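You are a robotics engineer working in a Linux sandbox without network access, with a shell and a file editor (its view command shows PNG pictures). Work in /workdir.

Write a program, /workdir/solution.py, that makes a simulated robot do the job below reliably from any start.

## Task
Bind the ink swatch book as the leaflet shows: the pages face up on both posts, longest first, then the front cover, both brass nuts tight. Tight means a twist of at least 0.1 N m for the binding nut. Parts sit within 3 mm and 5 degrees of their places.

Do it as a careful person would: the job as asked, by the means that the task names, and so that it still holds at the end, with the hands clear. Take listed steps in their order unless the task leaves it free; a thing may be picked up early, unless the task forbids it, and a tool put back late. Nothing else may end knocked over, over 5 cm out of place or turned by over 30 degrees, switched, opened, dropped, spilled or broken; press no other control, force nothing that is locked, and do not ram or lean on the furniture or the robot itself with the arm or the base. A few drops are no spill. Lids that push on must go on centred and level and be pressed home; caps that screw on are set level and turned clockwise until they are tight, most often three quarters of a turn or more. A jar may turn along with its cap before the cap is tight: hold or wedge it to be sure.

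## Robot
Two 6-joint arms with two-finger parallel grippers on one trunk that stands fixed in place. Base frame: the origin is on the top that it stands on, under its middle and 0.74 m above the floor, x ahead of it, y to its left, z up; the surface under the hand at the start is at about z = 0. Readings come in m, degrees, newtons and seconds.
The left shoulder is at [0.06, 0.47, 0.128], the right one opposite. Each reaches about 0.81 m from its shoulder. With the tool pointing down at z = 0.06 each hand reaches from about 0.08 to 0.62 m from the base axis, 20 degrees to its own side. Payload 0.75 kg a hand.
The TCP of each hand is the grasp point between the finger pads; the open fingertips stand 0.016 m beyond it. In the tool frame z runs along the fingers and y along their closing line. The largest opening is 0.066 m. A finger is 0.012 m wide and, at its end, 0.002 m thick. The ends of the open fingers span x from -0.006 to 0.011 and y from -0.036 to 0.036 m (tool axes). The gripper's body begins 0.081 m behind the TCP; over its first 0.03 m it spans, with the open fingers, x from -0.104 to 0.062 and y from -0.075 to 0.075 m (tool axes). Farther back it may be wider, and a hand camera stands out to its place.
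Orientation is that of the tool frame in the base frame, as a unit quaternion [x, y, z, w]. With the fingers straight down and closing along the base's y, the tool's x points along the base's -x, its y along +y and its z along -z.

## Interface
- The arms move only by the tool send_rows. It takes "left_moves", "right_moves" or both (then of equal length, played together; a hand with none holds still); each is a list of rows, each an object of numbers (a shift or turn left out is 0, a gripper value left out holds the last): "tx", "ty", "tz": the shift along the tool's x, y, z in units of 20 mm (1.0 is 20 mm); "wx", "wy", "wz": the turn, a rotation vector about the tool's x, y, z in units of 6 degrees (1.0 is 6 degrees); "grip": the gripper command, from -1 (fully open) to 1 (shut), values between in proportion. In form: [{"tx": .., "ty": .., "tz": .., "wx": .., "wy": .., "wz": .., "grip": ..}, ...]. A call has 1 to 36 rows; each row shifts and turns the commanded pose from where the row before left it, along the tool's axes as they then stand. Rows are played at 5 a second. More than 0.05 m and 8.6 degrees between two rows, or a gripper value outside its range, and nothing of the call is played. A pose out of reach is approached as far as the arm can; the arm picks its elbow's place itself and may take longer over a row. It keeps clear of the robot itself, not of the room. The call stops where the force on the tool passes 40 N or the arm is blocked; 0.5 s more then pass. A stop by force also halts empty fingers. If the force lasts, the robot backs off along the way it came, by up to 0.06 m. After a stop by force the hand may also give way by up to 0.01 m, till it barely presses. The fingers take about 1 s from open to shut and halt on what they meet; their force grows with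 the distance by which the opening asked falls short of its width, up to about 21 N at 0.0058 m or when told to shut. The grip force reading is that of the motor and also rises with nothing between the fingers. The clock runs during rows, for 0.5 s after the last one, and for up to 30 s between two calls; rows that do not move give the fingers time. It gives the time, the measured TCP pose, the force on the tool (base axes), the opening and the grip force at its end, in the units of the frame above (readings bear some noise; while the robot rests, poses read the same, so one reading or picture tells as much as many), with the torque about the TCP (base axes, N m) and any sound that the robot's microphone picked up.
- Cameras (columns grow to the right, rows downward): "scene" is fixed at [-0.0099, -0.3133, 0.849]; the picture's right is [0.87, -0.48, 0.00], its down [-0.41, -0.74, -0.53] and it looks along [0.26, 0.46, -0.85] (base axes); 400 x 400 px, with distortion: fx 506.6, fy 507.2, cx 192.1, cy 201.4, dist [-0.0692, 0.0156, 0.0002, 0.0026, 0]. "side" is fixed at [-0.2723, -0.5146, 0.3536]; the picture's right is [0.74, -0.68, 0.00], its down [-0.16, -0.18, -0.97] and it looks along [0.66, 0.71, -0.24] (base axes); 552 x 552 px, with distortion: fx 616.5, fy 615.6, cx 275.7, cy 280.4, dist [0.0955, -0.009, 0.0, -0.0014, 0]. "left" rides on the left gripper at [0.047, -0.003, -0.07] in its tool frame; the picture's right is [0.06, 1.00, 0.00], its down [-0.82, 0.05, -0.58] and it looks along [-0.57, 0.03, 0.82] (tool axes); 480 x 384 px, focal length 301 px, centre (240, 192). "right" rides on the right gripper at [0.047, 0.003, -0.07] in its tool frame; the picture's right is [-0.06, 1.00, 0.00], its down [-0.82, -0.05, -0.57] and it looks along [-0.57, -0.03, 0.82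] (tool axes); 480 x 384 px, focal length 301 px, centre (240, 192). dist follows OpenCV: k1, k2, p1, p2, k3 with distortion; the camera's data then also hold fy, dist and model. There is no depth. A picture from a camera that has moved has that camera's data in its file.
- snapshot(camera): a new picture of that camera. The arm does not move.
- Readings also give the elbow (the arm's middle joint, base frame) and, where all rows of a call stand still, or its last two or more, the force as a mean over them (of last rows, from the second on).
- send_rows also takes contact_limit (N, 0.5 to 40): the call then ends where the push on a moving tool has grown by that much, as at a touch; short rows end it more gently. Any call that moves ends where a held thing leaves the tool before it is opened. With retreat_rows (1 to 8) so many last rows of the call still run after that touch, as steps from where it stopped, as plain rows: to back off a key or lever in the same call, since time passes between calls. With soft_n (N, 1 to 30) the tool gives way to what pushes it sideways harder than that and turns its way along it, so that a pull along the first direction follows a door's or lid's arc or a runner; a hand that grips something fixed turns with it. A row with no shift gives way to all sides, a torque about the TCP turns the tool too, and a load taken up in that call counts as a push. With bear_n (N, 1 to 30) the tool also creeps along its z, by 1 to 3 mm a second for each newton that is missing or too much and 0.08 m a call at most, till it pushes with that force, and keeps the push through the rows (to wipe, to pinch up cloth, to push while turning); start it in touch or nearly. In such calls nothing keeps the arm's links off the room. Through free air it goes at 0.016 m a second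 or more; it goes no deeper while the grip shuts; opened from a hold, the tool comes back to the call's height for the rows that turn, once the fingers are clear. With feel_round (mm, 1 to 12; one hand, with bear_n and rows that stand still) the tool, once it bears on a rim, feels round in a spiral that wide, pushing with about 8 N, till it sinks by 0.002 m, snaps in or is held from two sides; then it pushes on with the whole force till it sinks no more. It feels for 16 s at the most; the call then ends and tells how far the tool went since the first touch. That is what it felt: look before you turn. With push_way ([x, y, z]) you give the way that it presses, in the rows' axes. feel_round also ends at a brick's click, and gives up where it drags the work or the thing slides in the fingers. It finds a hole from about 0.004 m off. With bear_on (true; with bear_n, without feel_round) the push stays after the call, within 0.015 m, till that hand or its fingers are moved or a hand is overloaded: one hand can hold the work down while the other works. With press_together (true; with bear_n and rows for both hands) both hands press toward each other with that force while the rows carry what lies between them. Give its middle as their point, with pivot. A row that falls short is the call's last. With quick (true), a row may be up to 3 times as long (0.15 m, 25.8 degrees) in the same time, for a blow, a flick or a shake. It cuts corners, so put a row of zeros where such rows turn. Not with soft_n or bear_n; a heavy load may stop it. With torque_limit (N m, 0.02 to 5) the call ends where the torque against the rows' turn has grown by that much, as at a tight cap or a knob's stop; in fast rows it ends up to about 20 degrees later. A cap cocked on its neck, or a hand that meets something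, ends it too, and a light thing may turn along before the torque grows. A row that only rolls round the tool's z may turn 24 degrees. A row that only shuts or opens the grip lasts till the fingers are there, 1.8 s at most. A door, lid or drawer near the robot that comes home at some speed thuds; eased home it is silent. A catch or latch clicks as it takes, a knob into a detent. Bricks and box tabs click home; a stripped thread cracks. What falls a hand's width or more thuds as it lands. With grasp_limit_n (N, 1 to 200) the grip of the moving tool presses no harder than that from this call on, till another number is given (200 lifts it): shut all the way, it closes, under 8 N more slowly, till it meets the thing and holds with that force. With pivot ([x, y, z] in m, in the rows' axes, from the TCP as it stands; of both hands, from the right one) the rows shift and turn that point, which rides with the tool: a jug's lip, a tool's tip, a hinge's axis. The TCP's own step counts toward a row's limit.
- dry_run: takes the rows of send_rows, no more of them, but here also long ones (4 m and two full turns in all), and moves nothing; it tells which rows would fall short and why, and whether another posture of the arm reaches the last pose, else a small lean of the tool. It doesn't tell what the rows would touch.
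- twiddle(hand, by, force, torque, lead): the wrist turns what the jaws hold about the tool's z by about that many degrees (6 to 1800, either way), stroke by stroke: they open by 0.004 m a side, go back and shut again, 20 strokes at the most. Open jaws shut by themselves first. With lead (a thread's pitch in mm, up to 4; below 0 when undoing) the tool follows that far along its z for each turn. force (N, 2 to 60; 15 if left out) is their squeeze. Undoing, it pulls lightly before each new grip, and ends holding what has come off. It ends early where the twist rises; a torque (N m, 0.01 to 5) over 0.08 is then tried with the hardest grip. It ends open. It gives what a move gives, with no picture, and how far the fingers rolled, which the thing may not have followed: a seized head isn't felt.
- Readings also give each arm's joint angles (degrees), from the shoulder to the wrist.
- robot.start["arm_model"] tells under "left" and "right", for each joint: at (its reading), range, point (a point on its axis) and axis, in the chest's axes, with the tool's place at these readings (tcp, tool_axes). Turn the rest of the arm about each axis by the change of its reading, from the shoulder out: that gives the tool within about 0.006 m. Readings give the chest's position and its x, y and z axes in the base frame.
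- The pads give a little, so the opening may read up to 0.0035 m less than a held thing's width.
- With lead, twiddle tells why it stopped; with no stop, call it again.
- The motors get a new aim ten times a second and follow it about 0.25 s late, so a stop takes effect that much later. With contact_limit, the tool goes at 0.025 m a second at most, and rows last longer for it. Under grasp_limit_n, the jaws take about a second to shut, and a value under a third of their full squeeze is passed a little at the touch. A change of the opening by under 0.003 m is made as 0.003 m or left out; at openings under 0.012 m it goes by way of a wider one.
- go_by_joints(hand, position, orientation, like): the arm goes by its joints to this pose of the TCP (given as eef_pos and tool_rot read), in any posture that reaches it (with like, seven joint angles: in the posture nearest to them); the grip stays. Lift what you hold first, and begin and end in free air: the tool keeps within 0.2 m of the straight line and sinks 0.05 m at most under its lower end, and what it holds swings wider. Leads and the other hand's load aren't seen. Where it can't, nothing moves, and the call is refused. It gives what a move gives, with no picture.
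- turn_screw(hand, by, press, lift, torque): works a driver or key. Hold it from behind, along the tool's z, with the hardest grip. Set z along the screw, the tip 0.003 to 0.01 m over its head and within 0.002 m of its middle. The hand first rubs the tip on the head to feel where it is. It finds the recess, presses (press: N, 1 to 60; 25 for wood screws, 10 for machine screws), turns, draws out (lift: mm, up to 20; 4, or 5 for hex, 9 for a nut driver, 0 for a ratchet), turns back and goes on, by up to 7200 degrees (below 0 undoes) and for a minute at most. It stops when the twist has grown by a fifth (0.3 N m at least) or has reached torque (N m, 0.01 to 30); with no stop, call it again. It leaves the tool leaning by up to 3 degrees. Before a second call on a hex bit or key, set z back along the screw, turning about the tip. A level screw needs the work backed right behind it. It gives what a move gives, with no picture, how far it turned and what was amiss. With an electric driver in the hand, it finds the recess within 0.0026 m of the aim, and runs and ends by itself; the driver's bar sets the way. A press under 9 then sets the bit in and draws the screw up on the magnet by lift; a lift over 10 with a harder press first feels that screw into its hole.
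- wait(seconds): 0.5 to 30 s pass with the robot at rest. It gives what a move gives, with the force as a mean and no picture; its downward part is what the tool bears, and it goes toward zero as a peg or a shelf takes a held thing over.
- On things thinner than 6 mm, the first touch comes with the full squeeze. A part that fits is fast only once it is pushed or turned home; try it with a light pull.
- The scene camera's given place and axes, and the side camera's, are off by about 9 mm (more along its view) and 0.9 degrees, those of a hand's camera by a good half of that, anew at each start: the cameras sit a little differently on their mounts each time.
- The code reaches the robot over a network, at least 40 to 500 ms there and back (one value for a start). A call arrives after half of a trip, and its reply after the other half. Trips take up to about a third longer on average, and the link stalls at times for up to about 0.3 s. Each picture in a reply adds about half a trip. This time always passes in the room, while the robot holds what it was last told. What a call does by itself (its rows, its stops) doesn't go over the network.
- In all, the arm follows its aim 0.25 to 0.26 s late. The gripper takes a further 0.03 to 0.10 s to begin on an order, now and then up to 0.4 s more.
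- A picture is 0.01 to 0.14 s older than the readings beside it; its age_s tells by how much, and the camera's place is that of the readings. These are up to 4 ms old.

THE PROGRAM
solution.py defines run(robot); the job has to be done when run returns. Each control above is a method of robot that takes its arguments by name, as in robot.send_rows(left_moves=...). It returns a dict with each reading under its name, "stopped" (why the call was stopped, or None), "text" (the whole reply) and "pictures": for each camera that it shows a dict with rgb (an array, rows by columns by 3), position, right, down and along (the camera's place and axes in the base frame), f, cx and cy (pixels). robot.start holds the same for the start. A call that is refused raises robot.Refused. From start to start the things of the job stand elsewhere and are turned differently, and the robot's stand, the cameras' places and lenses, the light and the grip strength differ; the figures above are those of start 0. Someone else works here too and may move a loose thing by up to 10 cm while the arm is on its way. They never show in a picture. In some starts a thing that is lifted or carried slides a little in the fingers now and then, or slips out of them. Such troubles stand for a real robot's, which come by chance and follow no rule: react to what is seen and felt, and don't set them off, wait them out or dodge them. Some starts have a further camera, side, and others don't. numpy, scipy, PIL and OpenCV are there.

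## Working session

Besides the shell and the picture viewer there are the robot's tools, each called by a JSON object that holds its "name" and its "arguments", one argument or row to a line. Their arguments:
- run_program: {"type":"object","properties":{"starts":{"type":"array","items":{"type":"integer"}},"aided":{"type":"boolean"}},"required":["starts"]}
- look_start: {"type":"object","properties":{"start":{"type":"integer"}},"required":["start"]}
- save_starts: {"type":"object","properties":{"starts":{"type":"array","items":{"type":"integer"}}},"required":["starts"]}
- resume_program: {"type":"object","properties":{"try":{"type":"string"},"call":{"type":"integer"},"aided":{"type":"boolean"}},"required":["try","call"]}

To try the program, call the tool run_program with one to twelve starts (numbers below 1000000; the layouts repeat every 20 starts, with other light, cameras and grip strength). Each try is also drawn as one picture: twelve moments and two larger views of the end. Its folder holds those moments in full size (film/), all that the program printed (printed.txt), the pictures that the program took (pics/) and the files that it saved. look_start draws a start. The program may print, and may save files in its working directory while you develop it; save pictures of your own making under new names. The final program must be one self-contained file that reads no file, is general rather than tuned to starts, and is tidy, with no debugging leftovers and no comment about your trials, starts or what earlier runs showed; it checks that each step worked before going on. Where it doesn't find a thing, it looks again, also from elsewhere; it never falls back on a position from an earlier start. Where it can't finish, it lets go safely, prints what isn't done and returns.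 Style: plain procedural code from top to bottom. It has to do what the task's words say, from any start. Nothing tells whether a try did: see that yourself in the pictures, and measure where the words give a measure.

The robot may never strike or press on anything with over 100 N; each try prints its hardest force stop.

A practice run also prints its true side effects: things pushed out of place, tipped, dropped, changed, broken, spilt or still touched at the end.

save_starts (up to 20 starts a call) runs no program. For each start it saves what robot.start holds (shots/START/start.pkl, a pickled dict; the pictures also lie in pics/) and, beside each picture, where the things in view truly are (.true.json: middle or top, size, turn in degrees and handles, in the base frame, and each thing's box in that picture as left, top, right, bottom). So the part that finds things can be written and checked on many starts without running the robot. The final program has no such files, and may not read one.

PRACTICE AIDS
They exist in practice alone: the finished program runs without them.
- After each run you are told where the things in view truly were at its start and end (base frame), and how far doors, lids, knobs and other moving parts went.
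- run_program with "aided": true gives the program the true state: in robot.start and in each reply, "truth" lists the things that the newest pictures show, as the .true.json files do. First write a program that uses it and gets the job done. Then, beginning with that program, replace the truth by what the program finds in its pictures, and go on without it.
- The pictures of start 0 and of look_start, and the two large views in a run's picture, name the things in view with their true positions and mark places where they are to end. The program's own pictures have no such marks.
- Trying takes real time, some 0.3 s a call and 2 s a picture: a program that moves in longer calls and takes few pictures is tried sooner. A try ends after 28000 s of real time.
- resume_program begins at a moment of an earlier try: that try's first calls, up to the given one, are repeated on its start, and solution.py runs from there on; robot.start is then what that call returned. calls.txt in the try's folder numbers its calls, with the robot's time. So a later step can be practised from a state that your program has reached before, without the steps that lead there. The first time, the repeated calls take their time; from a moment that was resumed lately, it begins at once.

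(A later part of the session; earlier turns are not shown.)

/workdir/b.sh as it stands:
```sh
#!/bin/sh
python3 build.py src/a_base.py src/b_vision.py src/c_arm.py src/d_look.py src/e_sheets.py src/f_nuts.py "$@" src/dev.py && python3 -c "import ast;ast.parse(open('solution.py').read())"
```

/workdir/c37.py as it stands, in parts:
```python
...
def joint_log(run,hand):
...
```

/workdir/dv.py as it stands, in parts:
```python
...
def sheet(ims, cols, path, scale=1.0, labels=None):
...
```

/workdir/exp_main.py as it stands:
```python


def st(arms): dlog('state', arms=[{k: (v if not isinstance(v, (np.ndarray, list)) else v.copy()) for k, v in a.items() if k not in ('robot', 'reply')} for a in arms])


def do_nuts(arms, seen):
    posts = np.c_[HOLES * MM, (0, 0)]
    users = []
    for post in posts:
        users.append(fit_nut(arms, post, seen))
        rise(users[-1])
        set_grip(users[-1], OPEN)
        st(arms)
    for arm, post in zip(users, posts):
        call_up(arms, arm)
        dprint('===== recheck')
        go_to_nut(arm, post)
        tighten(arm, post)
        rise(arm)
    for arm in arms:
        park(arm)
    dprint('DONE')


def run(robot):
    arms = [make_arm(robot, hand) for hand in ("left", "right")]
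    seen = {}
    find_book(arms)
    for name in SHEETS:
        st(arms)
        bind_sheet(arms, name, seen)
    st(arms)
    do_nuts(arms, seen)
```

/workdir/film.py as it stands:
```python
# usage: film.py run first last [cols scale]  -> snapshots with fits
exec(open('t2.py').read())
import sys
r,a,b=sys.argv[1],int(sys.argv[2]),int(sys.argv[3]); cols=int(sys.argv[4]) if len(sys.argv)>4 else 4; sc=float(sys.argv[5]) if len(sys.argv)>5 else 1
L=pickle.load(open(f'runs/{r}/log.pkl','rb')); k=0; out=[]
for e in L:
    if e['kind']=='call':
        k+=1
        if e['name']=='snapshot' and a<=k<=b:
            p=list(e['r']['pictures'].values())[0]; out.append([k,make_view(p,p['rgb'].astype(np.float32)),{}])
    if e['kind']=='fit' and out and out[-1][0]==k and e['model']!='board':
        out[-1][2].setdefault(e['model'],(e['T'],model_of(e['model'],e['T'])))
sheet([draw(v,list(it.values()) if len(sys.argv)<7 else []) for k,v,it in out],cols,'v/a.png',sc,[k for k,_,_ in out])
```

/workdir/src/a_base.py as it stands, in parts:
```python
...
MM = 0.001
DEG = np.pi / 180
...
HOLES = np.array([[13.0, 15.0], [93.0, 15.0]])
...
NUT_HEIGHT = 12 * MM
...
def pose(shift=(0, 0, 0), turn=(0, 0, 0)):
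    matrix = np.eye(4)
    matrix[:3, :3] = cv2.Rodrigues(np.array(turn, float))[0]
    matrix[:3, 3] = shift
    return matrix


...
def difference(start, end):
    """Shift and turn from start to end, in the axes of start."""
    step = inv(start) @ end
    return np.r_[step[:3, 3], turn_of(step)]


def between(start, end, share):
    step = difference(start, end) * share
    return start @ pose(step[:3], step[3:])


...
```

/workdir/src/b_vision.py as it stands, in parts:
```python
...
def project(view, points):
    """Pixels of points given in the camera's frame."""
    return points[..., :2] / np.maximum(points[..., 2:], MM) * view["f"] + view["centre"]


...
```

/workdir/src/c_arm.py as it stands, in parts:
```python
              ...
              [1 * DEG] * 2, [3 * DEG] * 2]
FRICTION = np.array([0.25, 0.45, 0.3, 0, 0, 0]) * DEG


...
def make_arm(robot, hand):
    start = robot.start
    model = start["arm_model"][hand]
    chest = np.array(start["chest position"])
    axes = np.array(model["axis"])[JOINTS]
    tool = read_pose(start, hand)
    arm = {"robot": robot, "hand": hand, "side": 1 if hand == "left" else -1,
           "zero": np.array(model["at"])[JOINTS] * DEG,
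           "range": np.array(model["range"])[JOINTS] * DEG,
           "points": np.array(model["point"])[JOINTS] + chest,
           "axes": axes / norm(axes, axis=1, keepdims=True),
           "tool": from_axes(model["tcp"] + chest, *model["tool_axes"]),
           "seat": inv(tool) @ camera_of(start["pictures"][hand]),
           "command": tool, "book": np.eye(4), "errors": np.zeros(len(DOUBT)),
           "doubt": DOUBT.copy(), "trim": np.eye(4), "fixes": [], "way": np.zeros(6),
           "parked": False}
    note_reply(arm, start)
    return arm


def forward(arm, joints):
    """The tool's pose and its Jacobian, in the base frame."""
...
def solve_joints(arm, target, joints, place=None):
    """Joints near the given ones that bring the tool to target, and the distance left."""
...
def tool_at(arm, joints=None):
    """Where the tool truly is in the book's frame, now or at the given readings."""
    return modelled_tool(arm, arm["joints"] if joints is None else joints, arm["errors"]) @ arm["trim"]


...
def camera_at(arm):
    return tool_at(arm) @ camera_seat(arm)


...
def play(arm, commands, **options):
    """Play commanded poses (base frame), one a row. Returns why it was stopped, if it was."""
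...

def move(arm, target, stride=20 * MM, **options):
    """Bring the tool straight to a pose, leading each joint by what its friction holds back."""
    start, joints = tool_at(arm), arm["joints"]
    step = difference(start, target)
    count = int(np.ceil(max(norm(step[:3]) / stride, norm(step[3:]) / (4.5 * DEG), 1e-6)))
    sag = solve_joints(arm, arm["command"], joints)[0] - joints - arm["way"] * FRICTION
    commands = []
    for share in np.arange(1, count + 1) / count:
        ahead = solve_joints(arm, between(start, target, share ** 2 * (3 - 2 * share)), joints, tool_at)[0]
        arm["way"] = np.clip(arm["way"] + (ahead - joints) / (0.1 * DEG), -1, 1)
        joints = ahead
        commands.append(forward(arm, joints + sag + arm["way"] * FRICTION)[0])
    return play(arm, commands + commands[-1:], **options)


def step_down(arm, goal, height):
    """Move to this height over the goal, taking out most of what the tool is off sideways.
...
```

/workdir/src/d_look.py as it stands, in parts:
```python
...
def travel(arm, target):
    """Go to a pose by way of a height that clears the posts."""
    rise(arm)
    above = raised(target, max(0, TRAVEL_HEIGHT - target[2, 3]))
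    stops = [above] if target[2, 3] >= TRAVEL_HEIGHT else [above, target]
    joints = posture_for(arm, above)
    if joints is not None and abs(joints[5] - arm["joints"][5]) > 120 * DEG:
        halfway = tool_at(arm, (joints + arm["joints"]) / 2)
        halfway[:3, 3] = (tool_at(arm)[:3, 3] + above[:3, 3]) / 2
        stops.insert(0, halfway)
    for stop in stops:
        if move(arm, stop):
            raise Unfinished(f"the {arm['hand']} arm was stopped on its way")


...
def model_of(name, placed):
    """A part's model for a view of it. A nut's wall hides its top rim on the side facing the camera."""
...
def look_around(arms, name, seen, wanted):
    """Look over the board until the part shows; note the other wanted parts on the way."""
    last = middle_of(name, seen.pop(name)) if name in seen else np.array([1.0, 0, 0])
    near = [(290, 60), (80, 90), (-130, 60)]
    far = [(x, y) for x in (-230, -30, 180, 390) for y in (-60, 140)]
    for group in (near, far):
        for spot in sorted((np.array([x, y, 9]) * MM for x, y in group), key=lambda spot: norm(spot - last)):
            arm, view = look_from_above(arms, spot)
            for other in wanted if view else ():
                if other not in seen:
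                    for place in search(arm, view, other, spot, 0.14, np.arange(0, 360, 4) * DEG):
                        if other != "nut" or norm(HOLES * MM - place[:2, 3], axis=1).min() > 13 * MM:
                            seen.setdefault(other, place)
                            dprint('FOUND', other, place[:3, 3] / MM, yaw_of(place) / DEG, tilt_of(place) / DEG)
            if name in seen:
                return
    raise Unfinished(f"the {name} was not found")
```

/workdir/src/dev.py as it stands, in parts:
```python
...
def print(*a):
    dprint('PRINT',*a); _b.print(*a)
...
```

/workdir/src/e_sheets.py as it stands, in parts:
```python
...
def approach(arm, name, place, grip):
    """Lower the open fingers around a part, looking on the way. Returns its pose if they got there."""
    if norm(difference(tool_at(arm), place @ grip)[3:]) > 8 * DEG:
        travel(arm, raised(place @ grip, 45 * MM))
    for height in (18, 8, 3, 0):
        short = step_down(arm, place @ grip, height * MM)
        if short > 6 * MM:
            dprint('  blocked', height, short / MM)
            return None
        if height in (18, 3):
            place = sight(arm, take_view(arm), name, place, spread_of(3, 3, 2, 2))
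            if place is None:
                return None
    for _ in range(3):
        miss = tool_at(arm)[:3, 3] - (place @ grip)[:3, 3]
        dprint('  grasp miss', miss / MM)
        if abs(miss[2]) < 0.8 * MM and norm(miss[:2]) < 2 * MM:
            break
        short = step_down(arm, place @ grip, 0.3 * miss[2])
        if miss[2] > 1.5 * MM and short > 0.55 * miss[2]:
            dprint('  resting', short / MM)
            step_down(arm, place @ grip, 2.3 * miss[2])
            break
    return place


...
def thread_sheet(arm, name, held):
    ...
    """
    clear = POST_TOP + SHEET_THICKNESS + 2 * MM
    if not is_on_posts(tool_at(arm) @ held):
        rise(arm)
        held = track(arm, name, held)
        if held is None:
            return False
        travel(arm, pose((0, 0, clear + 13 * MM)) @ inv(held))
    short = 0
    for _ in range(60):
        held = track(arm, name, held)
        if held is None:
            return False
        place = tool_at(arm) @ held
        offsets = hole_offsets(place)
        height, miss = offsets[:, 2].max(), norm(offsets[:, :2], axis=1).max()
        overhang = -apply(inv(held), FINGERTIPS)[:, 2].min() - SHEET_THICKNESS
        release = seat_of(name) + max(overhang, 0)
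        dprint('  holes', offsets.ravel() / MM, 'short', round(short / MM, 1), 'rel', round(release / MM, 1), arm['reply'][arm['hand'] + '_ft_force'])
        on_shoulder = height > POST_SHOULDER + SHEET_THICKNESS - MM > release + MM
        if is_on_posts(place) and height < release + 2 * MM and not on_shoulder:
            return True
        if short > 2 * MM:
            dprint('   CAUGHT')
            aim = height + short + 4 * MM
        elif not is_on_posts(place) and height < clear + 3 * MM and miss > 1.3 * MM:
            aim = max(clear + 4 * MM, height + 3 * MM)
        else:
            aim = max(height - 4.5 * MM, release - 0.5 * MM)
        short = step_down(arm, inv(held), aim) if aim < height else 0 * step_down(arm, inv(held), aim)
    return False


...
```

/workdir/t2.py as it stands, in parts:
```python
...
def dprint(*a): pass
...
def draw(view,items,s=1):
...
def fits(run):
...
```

```bash
cd /workdir && cat > c38.py <<'E'
__name__='x'
exec(open('c37.py').read())
D=joint_log('023_start7','right'); p=None
for d in D:
    if 50<=d['k']<=100:
        print(d['k'],'dqc',(d['qc']-p['qc']) if p else 0,'dq',d['dq'],'lag',d['qc']-d['q'],d['f'])
    p=d
print(d['q'],d['J'][:3]*DEG/MM)
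E
python3 c38.py
```

```text
50 dqc [ 0.04  0.59  2.03  0.88 -1.99 -0.73] dq [ 0.2   0.55  1.18  0.05 -1.98  0.15] lag [ 0.12  0.3   0.69  0.98 -0.39 -0.63] [ 0.5 -0.3  2.3]
52 dqc [-0.32  0.13  0.71  0.66 -0.8  -0.79] dq [-0.08  0.32  0.34  1.49 -0.2  -1.35] lag [-0.12  0.11  1.06  0.14 -0.99 -0.08] [0.5 0.5 2.1]
54 dqc [-0.27  0.14  0.67 -0.12 -1.   -0.18] dq [-0.03  0.04  1.01 -0.43 -1.56  0.3 ] lag [-0.36  0.21  0.72  0.45 -0.43 -0.56] [0.6 0.3 1.8]
56 dqc [ 0.14  0.39  0.04 -0.05 -0.22 -0.11] dq [-0.09  0.52  0.11  0.18  0.23 -0.21] lag [-0.13  0.09  0.65  0.22 -0.88 -0.46] [-2.6 -4.  -0.2]
58 dqc [ 0.13 -1.1  -1.21 -0.18  0.54  0.13] dq [ 0.08  0.01 -0.62 -0.57  0.34  0.12] lag [-0.08 -1.02  0.06  0.61 -0.68 -0.44] [-0.3 -1.9 -3.5]
60 dqc [-0.06  0.82  1.32  0.48 -1.08 -0.37] dq [-0.02 -0.05  0.99  0.84 -1.46 -0.85] lag [-0.12 -0.15  0.39  0.25 -0.3   0.04] [2.  3.5 0.9]
62 dqc [ 0.01  0.72 -0.9  -0.15  0.21  0.23] dq [-0.07  0.48 -0.67  0.2   0.6   0.09] lag [-0.04  0.09  0.16 -0.1  -0.69  0.19] [-3.8 -6.9 -0.4]
64 dqc [ 0.02 -1.37 -0.52 -0.42  1.07  0.54] dq [ 0.03 -0.01 -0.12 -0.45  0.62  0.66] lag [-0.05 -1.27 -0.23 -0.08 -0.25  0.06] [-0.1  0.5 -2.8]
66 dqc [ 0.11  0.95  1.31  0.16 -1.25 -0.46] dq [-0.02 -0.05  0.51 -0.01 -1.11 -0.35] lag [ 0.08 -0.27  0.57  0.09 -0.39 -0.04] [2.6 3.3 0.2]
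68 dqc [ 0.05 -1.2  -1.36  0.    1.36  0.36] dq [ 0.01 -0.09 -0.87 -0.28  1.59  0.09] lag [ 0.11 -1.38  0.08  0.38 -0.62  0.23] [ 0.2 -0.1 -2.6]
70 dqc [-0.06  1.1   1.23  0.34 -1.07 -0.28] dq [ 0.06 -0.1   0.78  0.38 -1.52  0.3 ] lag [-0.01 -0.18  0.53  0.34 -0.18 -0.35] [1.5 3.9 0.8]
72 dqc [ 0.09 -1.22 -1.72 -0.51  1.87  0.46] dq [-0.05  0.04 -1.08 -0.21  1.9   0.04] lag [ 0.13 -1.43 -0.11  0.04 -0.22  0.07] [ 0.7 -0.6 -2.8]
74 dqc [ 0.24  0.71  1.34 -0.11 -1.18 -0.11] dq [ 0.   -0.09  0.52 -0.21 -0.86  0.13] lag [ 0.36 -0.64  0.7   0.14 -0.53 -0.17] [ 1.9  4.2 -0.6]
76 dqc [ 0.03 -1.13 -1.01 -0.13  0.86  0.14] dq [ 0.1  -0.32 -0.34 -0.3   0.83 -0.1 ] lag [ 0.29 -1.44  0.03  0.31 -0.5   0.08] [ 0.2  0.  -3.6]
78 dqc [ 0.05  1.13  1.12  0.15 -0.91  0.03] dq [ 0.02 -0.01  0.56  0.24 -0.95 -0.01] lag [ 0.32 -0.29  0.6   0.22 -0.46  0.11] [ 0.7  1.1 -0.1]
80 dqc [-0.12 -1.23 -1.39 -0.18  1.26  0.36] dq [ 0.01 -0.22 -0.36 -0.15  0.94  0.15] lag [ 0.19 -1.31 -0.43  0.2  -0.14  0.31] [ 1.3  1.7 -2.6]
82 dqc [-0.21  1.25  0.92  0.29 -0.79 -0.34] dq [ 0.03 -0.11  0.25 -0.04 -0.67  0.38] lag [-0.05  0.05  0.24  0.53 -0.26 -0.41] [2.  3.7 1.2]
84 dqc [ 0.04 -1.34 -1.72 -0.36  1.73  0.39] dq [-0.03  0.05 -1.27 -0.32  1.81  0.34] lag [ 0.03 -1.33 -0.21  0.49 -0.34 -0.36] [ 1.1 -0.1 -2.3]
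86 dqc [-0.22  0.87  1.28  0.43 -0.98 -0.57] dq [-0.    0.01  0.42  0.56 -0.85 -0.47] lag [-0.19 -0.47  0.65  0.36 -0.47 -0.46] [0.8 3.1 1.3]
88 dqc [-0.19 -1.16 -1.37 -0.38  1.36  0.38] dq [-0.18 -0.07 -0.81 -0.17  1.53 -0.1 ] lag [-0.2  -1.56  0.09  0.15 -0.64  0.01] [ 1.   0.3 -2.1]
90 dqc [ 0.29  0.8   1.29  0.01 -1.11 -0.02] dq [-0.04 -0.11  1.14  0.12 -1.71 -0.13] lag [ 0.13 -0.64  0.25  0.04 -0.03  0.13] [ 2.3  3.2 -0.9]
92 dqc [ 0.28  0.57  0.35  0.18 -0.77 -0.22] dq [ 0.17  0.01 -0.   -0.13 -0.41  0.19] lag [ 0.25 -0.09  0.6   0.35 -0.39 -0.28] [1.5 1.2 1.6]
94 dqc [-0.   -1.45 -1.6  -0.27  1.91  0.46] dq [ 0.01 -0.16 -1.08 -0.23  2.11  0.05] lag [ 0.23 -1.38  0.08  0.31 -0.59  0.12] [ 0.6  3.7 -2.3]
96 dqc [-0.02  0.62  1.35  0.16 -1.09 -0.08] dq [ 0.06  0.01  0.66 -0.21 -1.03  0.39] lag [ 0.16 -0.78  0.77  0.68 -0.65 -0.35] [3.2 5.4 0.1]
98 dqc [-0.24  0.75  0.27  0.4  -0.54 -0.47] dq [ 0.03 -0.05  0.58  0.67 -0.9  -0.18] lag [-0.11  0.02  0.46  0.42 -0.29 -0.64] [1.1 3.  2.2]
100 dqc [-0.13 -1.3  -1.39 -0.47  1.33  0.27] dq [-0.07 -0.03 -0.49 -0.12  1.17 -0.24] lag [-0.18 -1.26 -0.43  0.07 -0.13 -0.12] [ 0.2 -0.1 -3.5]
[ 37.28  18.95 107.69  29.53  43.26 106.36] [[-5.59 -1.35 -5.02 -0.7  -3.33 -0.  ]
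 [ 5.4  -1.02 -3.82  2.08 -0.96  0.  ]
 [ 0.   -7.68 -5.    0.94 -0.35  0.  ]]
```

```bash
cd /workdir && cat > c39.py <<'E'
__name__='x'
exec(open('c37.py').read())
ALL={}
for run in ['023_start%d'%s for s in (3,4,5,7,8,10)]+['021_start2','014_start0']:
    for hand in ('left','right'):
        D=joint_log(run,hand)
        if len(D)<25: continue
        ALL[run,hand]=D
        out=[]
        for j in range(6):
            W=[]; last=None
            for d in D:
                if d['stop'] or abs(d['f']).max()>8: last=None; continue
                if abs(d['dq'][j])>.2:
                    s=np.sign(d['dq'][j]); lag=(d['qc']-d['q'])[j]
                    if last is not None and last[0]!=s and norm(last[2]-d['p'])<.07: W.append((s*(lag-last[1])/2,abs(d['lev'][1])))
                    last=(s,lag,d['p'])
            W=np.array(W); out.append('%.2f+-%.2f(%d)'%(np.median(W[:,0]),W[:,0].std(),len(W)) if len(W)>1 else '-')
            if j==1: ex=np.polyfit(W[:,1],W[:,0],1) if len(W)>5 else 0
        print(run,hand,*out,ex)
pickle.dump(ALL,open('v/joints.pkl','wb'))
E
python3 c39.py; head -30 g5.py
```

```text
023_start3 left 0.17+-0.09(31) 0.56+-0.27(41) 0.33+-0.17(49) -0.04+-0.13(60) -0.05+-0.17(57) 0.31+-0.24(64) [ 2.14 -0.26]
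023_start4 left 0.24+-0.09(24) 0.62+-0.27(39) 0.33+-0.11(72) -0.06+-0.16(98) 0.04+-0.13(108) 0.16+-0.24(96) [ 2.06 -0.35]
023_start4 right 0.24+-0.05(14) 0.58+-0.12(20) 0.36+-0.15(104) -0.05+-0.10(80) 0.03+-0.17(149) 0.12+-0.17(52) [0.86 0.18]
023_start5 left 0.18+-0.11(28) 0.52+-0.19(39) 0.38+-0.11(74) -0.03+-0.16(77) 0.03+-0.14(111) 0.08+-0.26(62) [ 1.7  -0.19]
023_start5 right 0.22+-0.08(46) 0.49+-0.22(52) 0.39+-0.14(257) -0.05+-0.14(259) 0.06+-0.15(410) 0.01+-0.20(179) [ 1.26 -0.05]
023_start7 right 0.24+-0.03(12) 0.71+-0.08(16) 0.32+-0.12(123) 0.00+-0.10(68) 0.03+-0.15(137) 0.05+-0.18(54) [0.83 0.28]
023_start8 left 0.23+-0.07(41) 0.52+-0.17(130) 0.39+-0.17(79) -0.04+-0.17(149) 0.04+-0.16(169) 0.12+-0.25(157) [ 1.47 -0.04]
023_start8 right - 0.72+-0.13(8) 0.26+-0.19(56) -0.03+-0.08(33) 0.04+-0.17(70) 0.05+-0.16(25) [0.82 0.24]
023_start10 left 0.20+-0.08(22) 0.52+-0.16(48) 0.45+-0.19(35) 0.02+-0.11(52) 0.01+-0.15(47) 0.33+-0.23(67) [0.83 0.21]
021_start2 left 0.18+-0.12(33) 0.52+-0.29(27) 0.34+-0.18(37) -0.06+-0.19(53) -0.04+-0.17(50) 0.31+-0.32(61) [ 1.56 -0.15]
021_start2 right 0.19+-0.06(15) 0.80+-0.19(17) 0.36+-0.22(20) -0.03+-0.14(29) -0.06+-0.24(18) 0.14+-0.16(22) [ 1.53 -0.04]
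014_start0 left 0.26+-0.11(30) 0.47+-0.20(49) 0.42+-0.13(47) -0.11+-0.19(62) 0.05+-0.13(44) -0.08+-0.25(60) [ 1.52 -0.11]
014_start0 right - 0.71+-0.11(16) 0.39+-0.13(18) 0.09+-0.16(19) -0.05+-0.18(18) 0.16+-0.16(13) [-10.4    6.01]
from kin0 import *
from scipy.optimize import least_squares
st=pickle.load(open('shots/0/start.pkl','rb')); a=Arm(st,'left')
L=pickle.load(open('runs/002_start0/log.pkl','rb')); x,Ts=pickle.load(open('g3.pkl','rb'))
T0=np.eye(4); T0[:3,:3]=[[0,1,0],[-1,0,0],[0,0,1]]; T0[:3,3]=[0.258,0.13+0.082,0.006]
D={}
for e in L:
    if e['kind']=='move': m=e
    elif e['hand']=='left' and e['tag'] in Ts:
        M=pose(m['r'],'left'); q=a.ik(M,np.radians(m['r']['left_joint angles'])[J6]); C=camT(e['r']['pictures']['left'])
        D[e['tag']]=(q,inv(M)@C,T0@inv(Ts[e['tag']]))
for t,(q,X,C) in D.items(): print(t,X[:3,3]*1e3,Rot.from_matrix(X[:3,:3]).as_rotvec(degrees=True))
X0=D['red'][1]
def res(p):
    out=[]
    for t,(q,X,C) in D.items():
        E=log3(inv(a.fk(q+p[:6])[0]@X0@se3(p[6:12]))@C); out+=list(E[:3]*1e3)+list(np.degrees(E[3:])*3)
    return np.r_[out,p[:6]/.05*.3,p[6:9]/.004*.3,p[9:12]/.008*.3]
s=least_squares(res,np.zeros(12)); print(np.degrees(s.x[:6]),s.x[6:9]*1e3,np.degrees(s.x[9:]))
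print(s.fun[:-12].reshape(-1,6)/[1,1,1,3,3,3])
```

```bash
cd /workdir && cat > c40.py <<'E'
__name__='x'
exec(open('c37.py').read())
for run,a in (('023_start1',64),('023_start11',58),('023_start8',143)):
  for d in joint_log(run,'left'):
    if a<=d['k']<=a+16: print(run,d['k'],d['n'],d['q'].round(),(d['qc']-d['q']).round(1),d['p'],d['stop'])
E
python3 c40.py; python3 film.py 023_start1 66 80 4 0.7 raw
```

```text
023_start1 64 7 [ 54.   2. 121.  17.  42. 131.] [ 0.1 -0.5 -0.4  0.1 -0.   0.3] [0.25 0.14 0.07] None
023_start1 65 13 [ 57.  20.  73.  17.  59. 141.] [ 0.2  0.3 -0.6  0.7 -0.  -0. ] [ 0.32 -0.02  0.2 ] None
023_start1 67 12 [ 32.  -4. 105.  29.  62. 111.] [-0.2 -0.5  0.2 -0.1  0.3  0. ] [0.35 0.19 0.21] None
023_start1 69 12 [ -8. -19. 120.  31.  85.  76.] [ 0.4 -0.1 -0.2 -0.9 -0.   0.6] [0.31 0.4  0.2 ] None
023_start1 71 36 [ 16. -40. 142.  12.  51. 175.] [ 33.6  24.5  -5.6 -23.9  12.6 141.7] [0.28 0.37 0.16] None
023_start1 72 5 [ 16. -40. 143.  12.  51. 176.] [ 33.9  25.8  -6.2 -22.4  13.1 144.7] [0.28 0.38 0.15] None
023_start1 73 24 [-41. -34. 160.  58.  82. 159.] [ -55.5 -118.4  -28.8    7.9   63.6  178.6] [0.23 0.4  0.13] None
023_start1 75 30 [-42. -34. 160.  58.  81. 159.] [ -21.3 -103.3  -69.6  -19.7   66.3   97. ] [0.23 0.4  0.13] None
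023_start1 77 30 [-42. -34. 160.  58.  81. 159.] [-127.7   94.1 -124.6 -222.2   72.  -301.8] [0.23 0.4  0.13] None
023_start11 58 13 [ 56.  20.  73.  21.  59. 143.] [ 0.1  0.2 -0.4  0.5 -0.1 -0.1] [ 0.32 -0.02  0.21] None
023_start11 60 12 [ 30.  -4. 105.  33.  63. 113.] [-0.3 -0.7  0.2 -0.1  0.  -0.2] [0.35 0.19 0.21] None
023_start11 62 12 [-10. -18. 120.  34.  85.  78.] [-0.  -0.1 -0.3 -0.9 -0.   0.1] [0.32 0.4  0.21] None
023_start11 64 36 [ 14. -40. 142.  15.  52. 175.] [ 34.1  23.9  -5.  -24.5  11.7 141.6] [0.28 0.37 0.16] None
023_start11 65 5 [ 13. -40. 143.  16.  52. 175.] [ 34.7  25.2  -5.9 -24.   12.3 145.9] [0.28 0.38 0.16] None
023_start11 66 24 [-44. -28. 164.  65.  78. 165.] [ 126.8   37.5  -32.1   84.  -153.8  122.3] [0.24 0.4  0.12] None
023_start11 68 33 [-44. -28. 164.  65.  78. 165.] [ 162.1   46.2  -77.4 -127.6   -9.2  216.2] [0.24 0.4  0.12] None
023_start11 70 33 [-44. -27. 164.  65.  78. 165.] [-123.2   70.3 -136.3 -160.2  -24.1 -195.8] [0.24 0.4  0.12] None
023_start8 143 6 [ 50.   0. 125.  25.  39. 122.] [-0.4 -0.2 -1.1 -0.3  0.5  0.6] [0.26 0.15 0.07] None
023_start8 144 13 [ 57.  20.  73.  18.  60. 142.] [ 0.   0.6 -0.8  0.7  0.1 -0.2] [ 0.32 -0.02  0.2 ] None
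023_start8 146 12 [ 31.  -4. 105.  30.  63. 112.] [-0.4 -0.1 -0.1  0.   0.3 -0.5] [0.35 0.19 0.21] None
023_start8 148 12 [ -9. -18. 119.  32.  85.  77.] [ 0.6 -0.2  0.  -1.  -0.5  0.8] [0.32 0.4  0.2 ] None
023_start8 150 10 [ 28. -27. 146.   9.  55. 109.] [ 0.6  0.9  0.3 -0.9 -0.   1. ] [0.22 0.35 0.08] None
023_start8 151 2 [ 28. -26. 147.   9.  55. 109.] [-0.4  0.8  0.3 -0.3  0.1  0.3] [0.22 0.36 0.07] None
023_start8 153 22 [ 38. -20. 142.   0.  60.  35.] [ 0.1  0.6 -0.6 -0.2  0.1 -0.4] [0.22 0.35 0.07] None
023_start8 154 22 [ 48. -15. 138.  -8.  64. -41.] [ 0.2  0.7 -0.6 -0.1  0.3 -0.4] [0.22 0.33 0.08] None
023_start8 155 2 [ 48. -15. 138.  -9.  63. -41.] [ 0.2  0.8  0.5 -0.1 -0.1 -0.2] [0.22 0.33 0.07] None
023_start8 156 7 [ 48. -11. 141.  -9.  56. -40.] [0.3 0.9 0.3 0.  0.  0. ] [0.22 0.33 0.04] None
023_start8 158 4 [ 48.  -9. 142. -10.  54. -39.] [ 0.2  0.8  0.3 -0.1  0.2  0.5] [0.22 0.33 0.03] None
023_start8 159 2 [ 49.  -8. 142. -10.  53. -38.] [ 0.1  0.9  0.3  0.2 -0.  -0.2] [0.22 0.33 0.03] None
```

View /workdir/v/a.png

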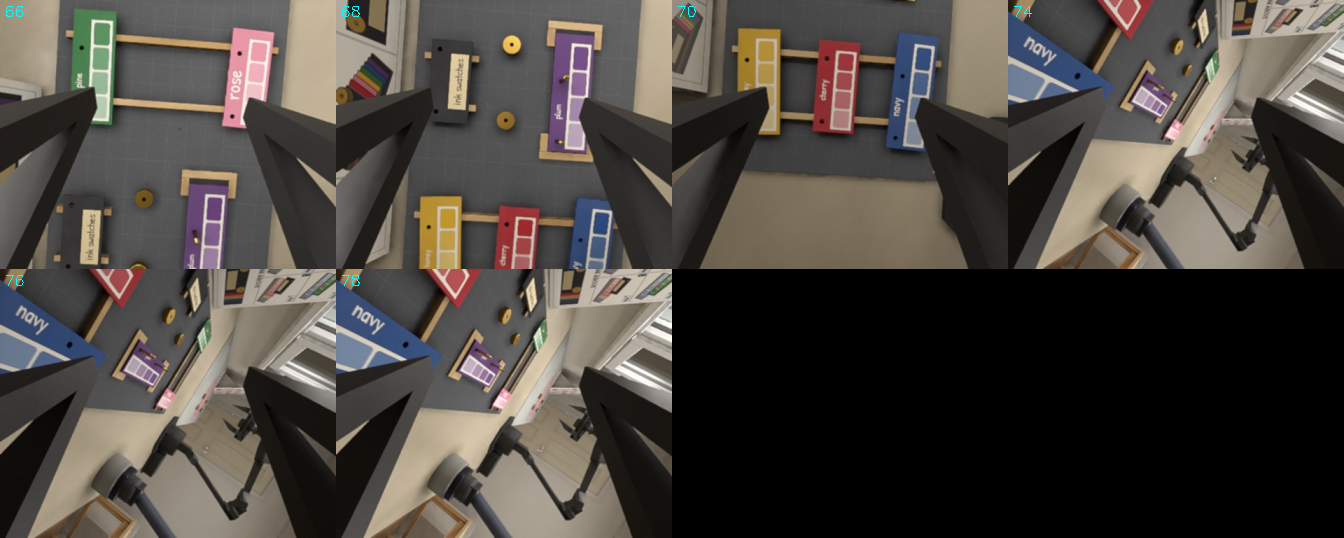

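```bash
cd /workdir && awk -F'[][]' '$2>=281 && $2<=322' runs/023_start3/dev.txt | cut -c1-140 | head -40; grep -n "force" runs/023_start5/calls.txt | head -3 | cut -c1-200; cat > c40.py <<'E'
import pickle
L=pickle.load(open('runs/023_start5/log.pkl','rb')); k=0
for e in L:
    if e['kind']=='call':
        k+=1
        if e['r'].get('stopped'): print(k,e['r']['stopped'][:100]); K=k
import re
for l in open('runs/023_start5/dev.txt'):
    m=re.match(r'\[(\d+)\]',l)
    if m and K-14<=int(m.group(1))<=K+3 and 'see' not in l and 'grid' not in l: print(l[:140],end='')
E
python3 c40.py
```

```text
[281]   seated True [-0.32 -0.27 23.15 -0.33 -0.32 24.22] 0.024 2.9070292371540036
[283]    score 0.88
[283]     see nut 25 0.69 15 26 [  5.37  -0.8  -10.67  -0.03   0.01  -0.  ]
[283]    score 0.85
[283]     see nut 36 1.0 26 26 [-0.08  0.8   0.52  0.01 -0.06  0.  ]
[283]    score 0.43
[283]     see nut 19 0.53 12 26 [ 0.57 -3.16 -5.73  0.01 -0.05  0.  ]
[283]    score 0.39
[283]     see nut 17 0.47 13 26 [-7.71  6.54 14.99 -0.07 -0.    0.  ]
[283] FOUND nut [123.37  83.2   -1.67] -6.754206779587364e-06 0.028452022374196
[283] FOUND nut [37.92 84.8   9.52] -5.960247975890978e-06 0.05974560350204597
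[283] ===== nut left
[287]    score 0.78
[287]     see nut 15 0.42 11 26 [-1.53 -0.03  1.28  0.04  0.07 -0.  ]
[291]    score 0.88
[291]     see nut 27 0.75 18 26 [  6.05  -0.59 -12.76  -0.03  -0.01  -0.  ]
[291]    score 0.84
[291]     see nut 32 0.89 22 26 [ 0.04  0.91  0.46 -0.04  0.01 -0.  ]
[291]    score 0.45
[291]     see nut 15 0.42 10 26 [-0.52 -0.73  0.59 -0.03 -0.    0.  ]
[291]    score 0.38
[291]     see nut 14 0.39 12 26 [-6.1   5.71 12.69 -0.04 -0.02  0.  ]
[291] FOUND nut [124.05  83.41  -3.76] -2.9758178233636663e-07 0.032666289384209776
[291] FOUND nut [38.04 84.91  9.46] -3.142196351776892e-06 0.042874886392610397
[291] ===== nut left
[295]    score 0.75
[295]     see nut 16 0.44 11 26 [ 0.51 -0.07  4.61  0.06  0.07 -0.  ]
[299]    score 0.89
[299]     see nut 25 0.69 16 26 [  5.79  -0.53 -12.67  -0.02  -0.03   0.  ]
[299]    score 0.84
[299]     see nut 35 0.97 25 26 [-0.18 -1.02 -1.84 -0.03 -0.   -0.  ]
[299]    score 0.46
[299]     see nut 16 0.44 10 26 [-0.15 -1.7  -3.4  -0.01 -0.03  0.  ]
[299]    score 0.38
[299]     see nut 14 0.39 8 26 [-3.72  0.71  7.4  -0.02 -0.05  0.  ]
[299] FOUND nut [123.79  83.47  -3.67] 8.179498989951232e-06 0.03494597026918062
[299] FOUND nut [37.82 84.98  7.16] 4.2268092904545153e-07 0.032574547915351824
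[299] ===== nut left
[303]    score 0.74
[303]     see nut 22 0.61 13 26 [ 2.57 -0.82  7.24  0.04  0.11 -0.  ]
1643 stopped in row 2 (right hand): the force on the tool passed its limit at 45 N (the readings are from
[1633]    score 0.77
[1633] FOUND pink [238.66 -25.35  12.31] -2.5630840662884715 0.9049330341675702
[1633] ===== pink right 30 25
[1636]    score 0.52
[1636]    score 0.37
[1642]   grasp miss [-1.58  0.55  4.92]
[1643]   resting 4.137063137633425
[1645]   gap 0.0
```

```bash
cd /workdir && cat > c41.py <<'E'
exec(open('t2.py').read())
ims=[];labs=[]
for k,v,name,T,gap in fits('023_start3'):
    if name=='nut' and 283<=k<=322:
        px=project(v,T[:3,3]); r=int(20*MM*v['f']/T[2,3]); s=int(150/r) or 1
        big=draw(v,[(T,model_of('nut',T))],4); c=(px+.5)*4
        ims.append(cv2.resize(cv2.getRectSubPix(big,(8*r,8*r),tuple(map(float,c))),(280,280),interpolation=cv2.INTER_AREA)); labs.append(k)
sheet(ims[:10],5,'v/a.png',1,labs)
E
python3 c41.py
```

```text
(no output)
```

View /workdir/v/a.png

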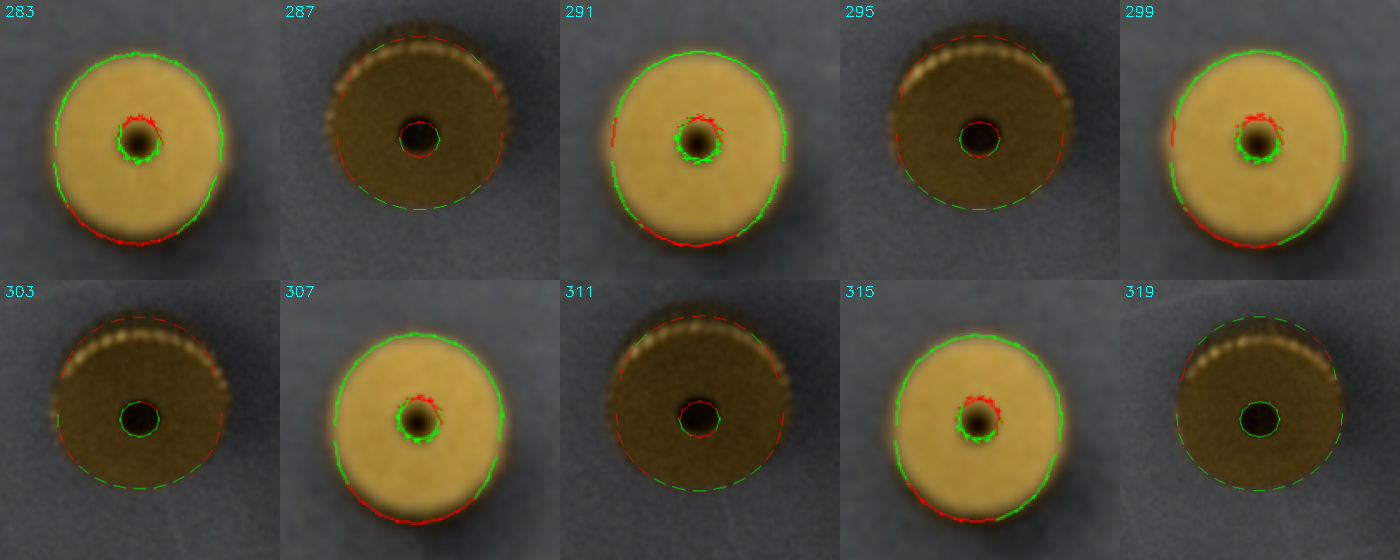

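```bash
cd /workdir
python3 - <<'E'
def sub(path, old, new):
    s=open(path).read(); assert s.count(old)==1,(path,old,s.count(old)); open(path,'w').write(s.replace(old,new))
sub('src/c_arm.py','''FRICTION = np.array([0.25, 0.45, 0.3, 0, 0, 0]) * DEG
''','''PRESSING = 5.5
''')
sub('src/c_arm.py','''"way": np.zeros(6),
           "parked": False}''','''"way": np.zeros(6),
           "sag": np.zeros(6), "parked": False}''')
sub('src/c_arm.py','''def move(arm, target, stride=20 * MM, **options):
    """Bring the tool straight to a pose, leading each joint by what its friction holds back."""
    start, joints = tool_at(arm), arm["joints"]
''','''def is_pressing(arm):
    return arm["reply"][arm["hand"] + "_ft_force"][2] > PRESSING


def friction(arm, joints):
    """How far each joint trails its command. The shoulder's friction grows with its load."""
    lever = abs(forward(arm, joints)[1][2, 1])
    return np.array([0.21, 1.45 * lever, 0.35, 0, 0, 0.15]) * DEG


def move(arm, target, stride=20 * MM):
    """Bring the tool straight to a pose, leading each joint by its sag and its friction."""
    start, joints = tool_at(arm), arm["joints"]
''')
sub('src/c_arm.py','''    sag = solve_joints(arm, arm["command"], joints)[0] - joints - arm["way"] * FRICTION
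''','''    sag = solve_joints(arm, arm["command"], joints)[0] - joints - arm["way"] * friction(arm, joints)
    if not is_pressing(arm) and not arm["reply"].get("stopped") and abs(sag).max() < 5 * DEG:
        arm["sag"] = sag
''')
sub('src/c_arm.py','''forward(arm, joints + sag + arm["way"] * FRICTION)[0])
    return play(arm, commands + commands[-1:], **options)''','''forward(arm, joints + arm["sag"] + arm["way"] * friction(arm, joints))[0])
    path = [arm["command"]]
    for command in commands + commands[-1:]:
        step = difference(path[-1], command)
        count = int(max(norm(step[:3]) / (45 * MM), norm(step[3:]) / (8 * DEG))) + 1
        path += [between(path[-1], command, (i + 1) / count) for i in range(count)]
    return play(arm, path[1:])''')
sub('src/d_look.py','''abs(joints[5] - arm["joints"][5]) > 120 * DEG:''','''abs(joints - arm["joints"]).max() > 75 * DEG:''')
sub('src/d_look.py','''                        if other != "nut" or norm(HOLES * MM - place[:2, 3], axis=1).min() > 13 * MM:
''','''                        if other == "nut" and place[2, 3] < 1.5 * NUT_HEIGHT:
                            ray = place[:3, 3] - camera_at(arm)[:3, 3]
                            place = pose(place[:3, 3] + ray * (NUT_HEIGHT - place[2, 3]) / ray[2])
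                        if other != "nut" or norm(HOLES * MM - place[:2, 3], axis=1).min() > 13 * MM:
''')
sub('src/e_sheets.py','''        if short > 6 * MM:
''','''        if is_pressing(arm) and short + height * MM > 7 * MM:
''')
sub('src/e_sheets.py','''        if abs(miss[2]) < 0.8 * MM and norm(miss[:2]) < 2 * MM:
            break
        short = step_down(arm, place @ grip, 0.3 * miss[2])
        if miss[2] > 1.5 * MM and short > 0.55 * miss[2]:
            dprint('  resting', short / MM)
            step_down(arm, place @ grip, 2.3 * miss[2])
            break
''','''        if is_pressing(arm):
            dprint('  resting')
            step_down(arm, place @ grip, miss[2])
            break
        if abs(miss[2]) < 0.8 * MM and norm(miss[:2]) < 2 * MM:
            break
        step_down(arm, place @ grip, 0.3 * miss[2])
''')
sub('src/e_sheets.py','''    short = 0
''','')
sub('src/e_sheets.py',"""'short', round(short / MM, 1), """,'')
sub('src/e_sheets.py','''        if short > 2 * MM:
            dprint('   CAUGHT')
            aim = height + short + 4 * MM
''','''        if is_pressing(arm) and height < clear + MM:
            dprint('   CAUGHT')
            aim = height + 4 * MM
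''')
sub('src/e_sheets.py','''        short = step_down(arm, inv(held), aim) if aim < height else 0 * step_down(arm, inv(held), aim)
''','''        dprint('   aim', round(aim / MM, 1))
        step_down(arm, inv(held), aim)
''')
E
./b.sh exp_main.py; sed -n '/^def move/,/^def set_grip/p' src/c_arm.py
```

```text
def move(arm, target, stride=20 * MM):
    """Bring the tool straight to a pose, leading each joint by its sag and its friction."""
    start, joints = tool_at(arm), arm["joints"]
    step = difference(start, target)
    count = int(np.ceil(max(norm(step[:3]) / stride, norm(step[3:]) / (4.5 * DEG), 1e-6)))
    sag = solve_joints(arm, arm["command"], joints)[0] - joints - arm["way"] * friction(arm, joints)
    if not is_pressing(arm) and not arm["reply"].get("stopped") and abs(sag).max() < 5 * DEG:
        arm["sag"] = sag
    commands = []
    for share in np.arange(1, count + 1) / count:
        ahead = solve_joints(arm, between(start, target, share ** 2 * (3 - 2 * share)), joints, tool_at)[0]
        arm["way"] = np.clip(arm["way"] + (ahead - joints) / (0.1 * DEG), -1, 1)
        joints = ahead
        commands.append(forward(arm, joints + arm["sag"] + arm["way"] * friction(arm, joints))[0])
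    path = [arm["command"]]
    for command in commands + commands[-1:]:
        step = difference(path[-1], command)
        count = int(max(norm(step[:3]) / (45 * MM), norm(step[3:]) / (8 * DEG))) + 1
        path += [between(path[-1], command, (i + 1) / count) for i in range(count)]
    return play(arm, path[1:])


def step_down(arm, goal, height):
    """Move to this height over the goal, taking out most of what the tool is off sideways.

    Returns by how much it stays too high.
    """
    target = between(tool_at(arm), goal, 0.7)
    target[2, 3] = goal[2, 3] + height
    move(arm, target, 5 * MM)
    return tool_at(arm)[2, 3] - target[2, 3]


def set_grip(arm, gap, force=200):
```

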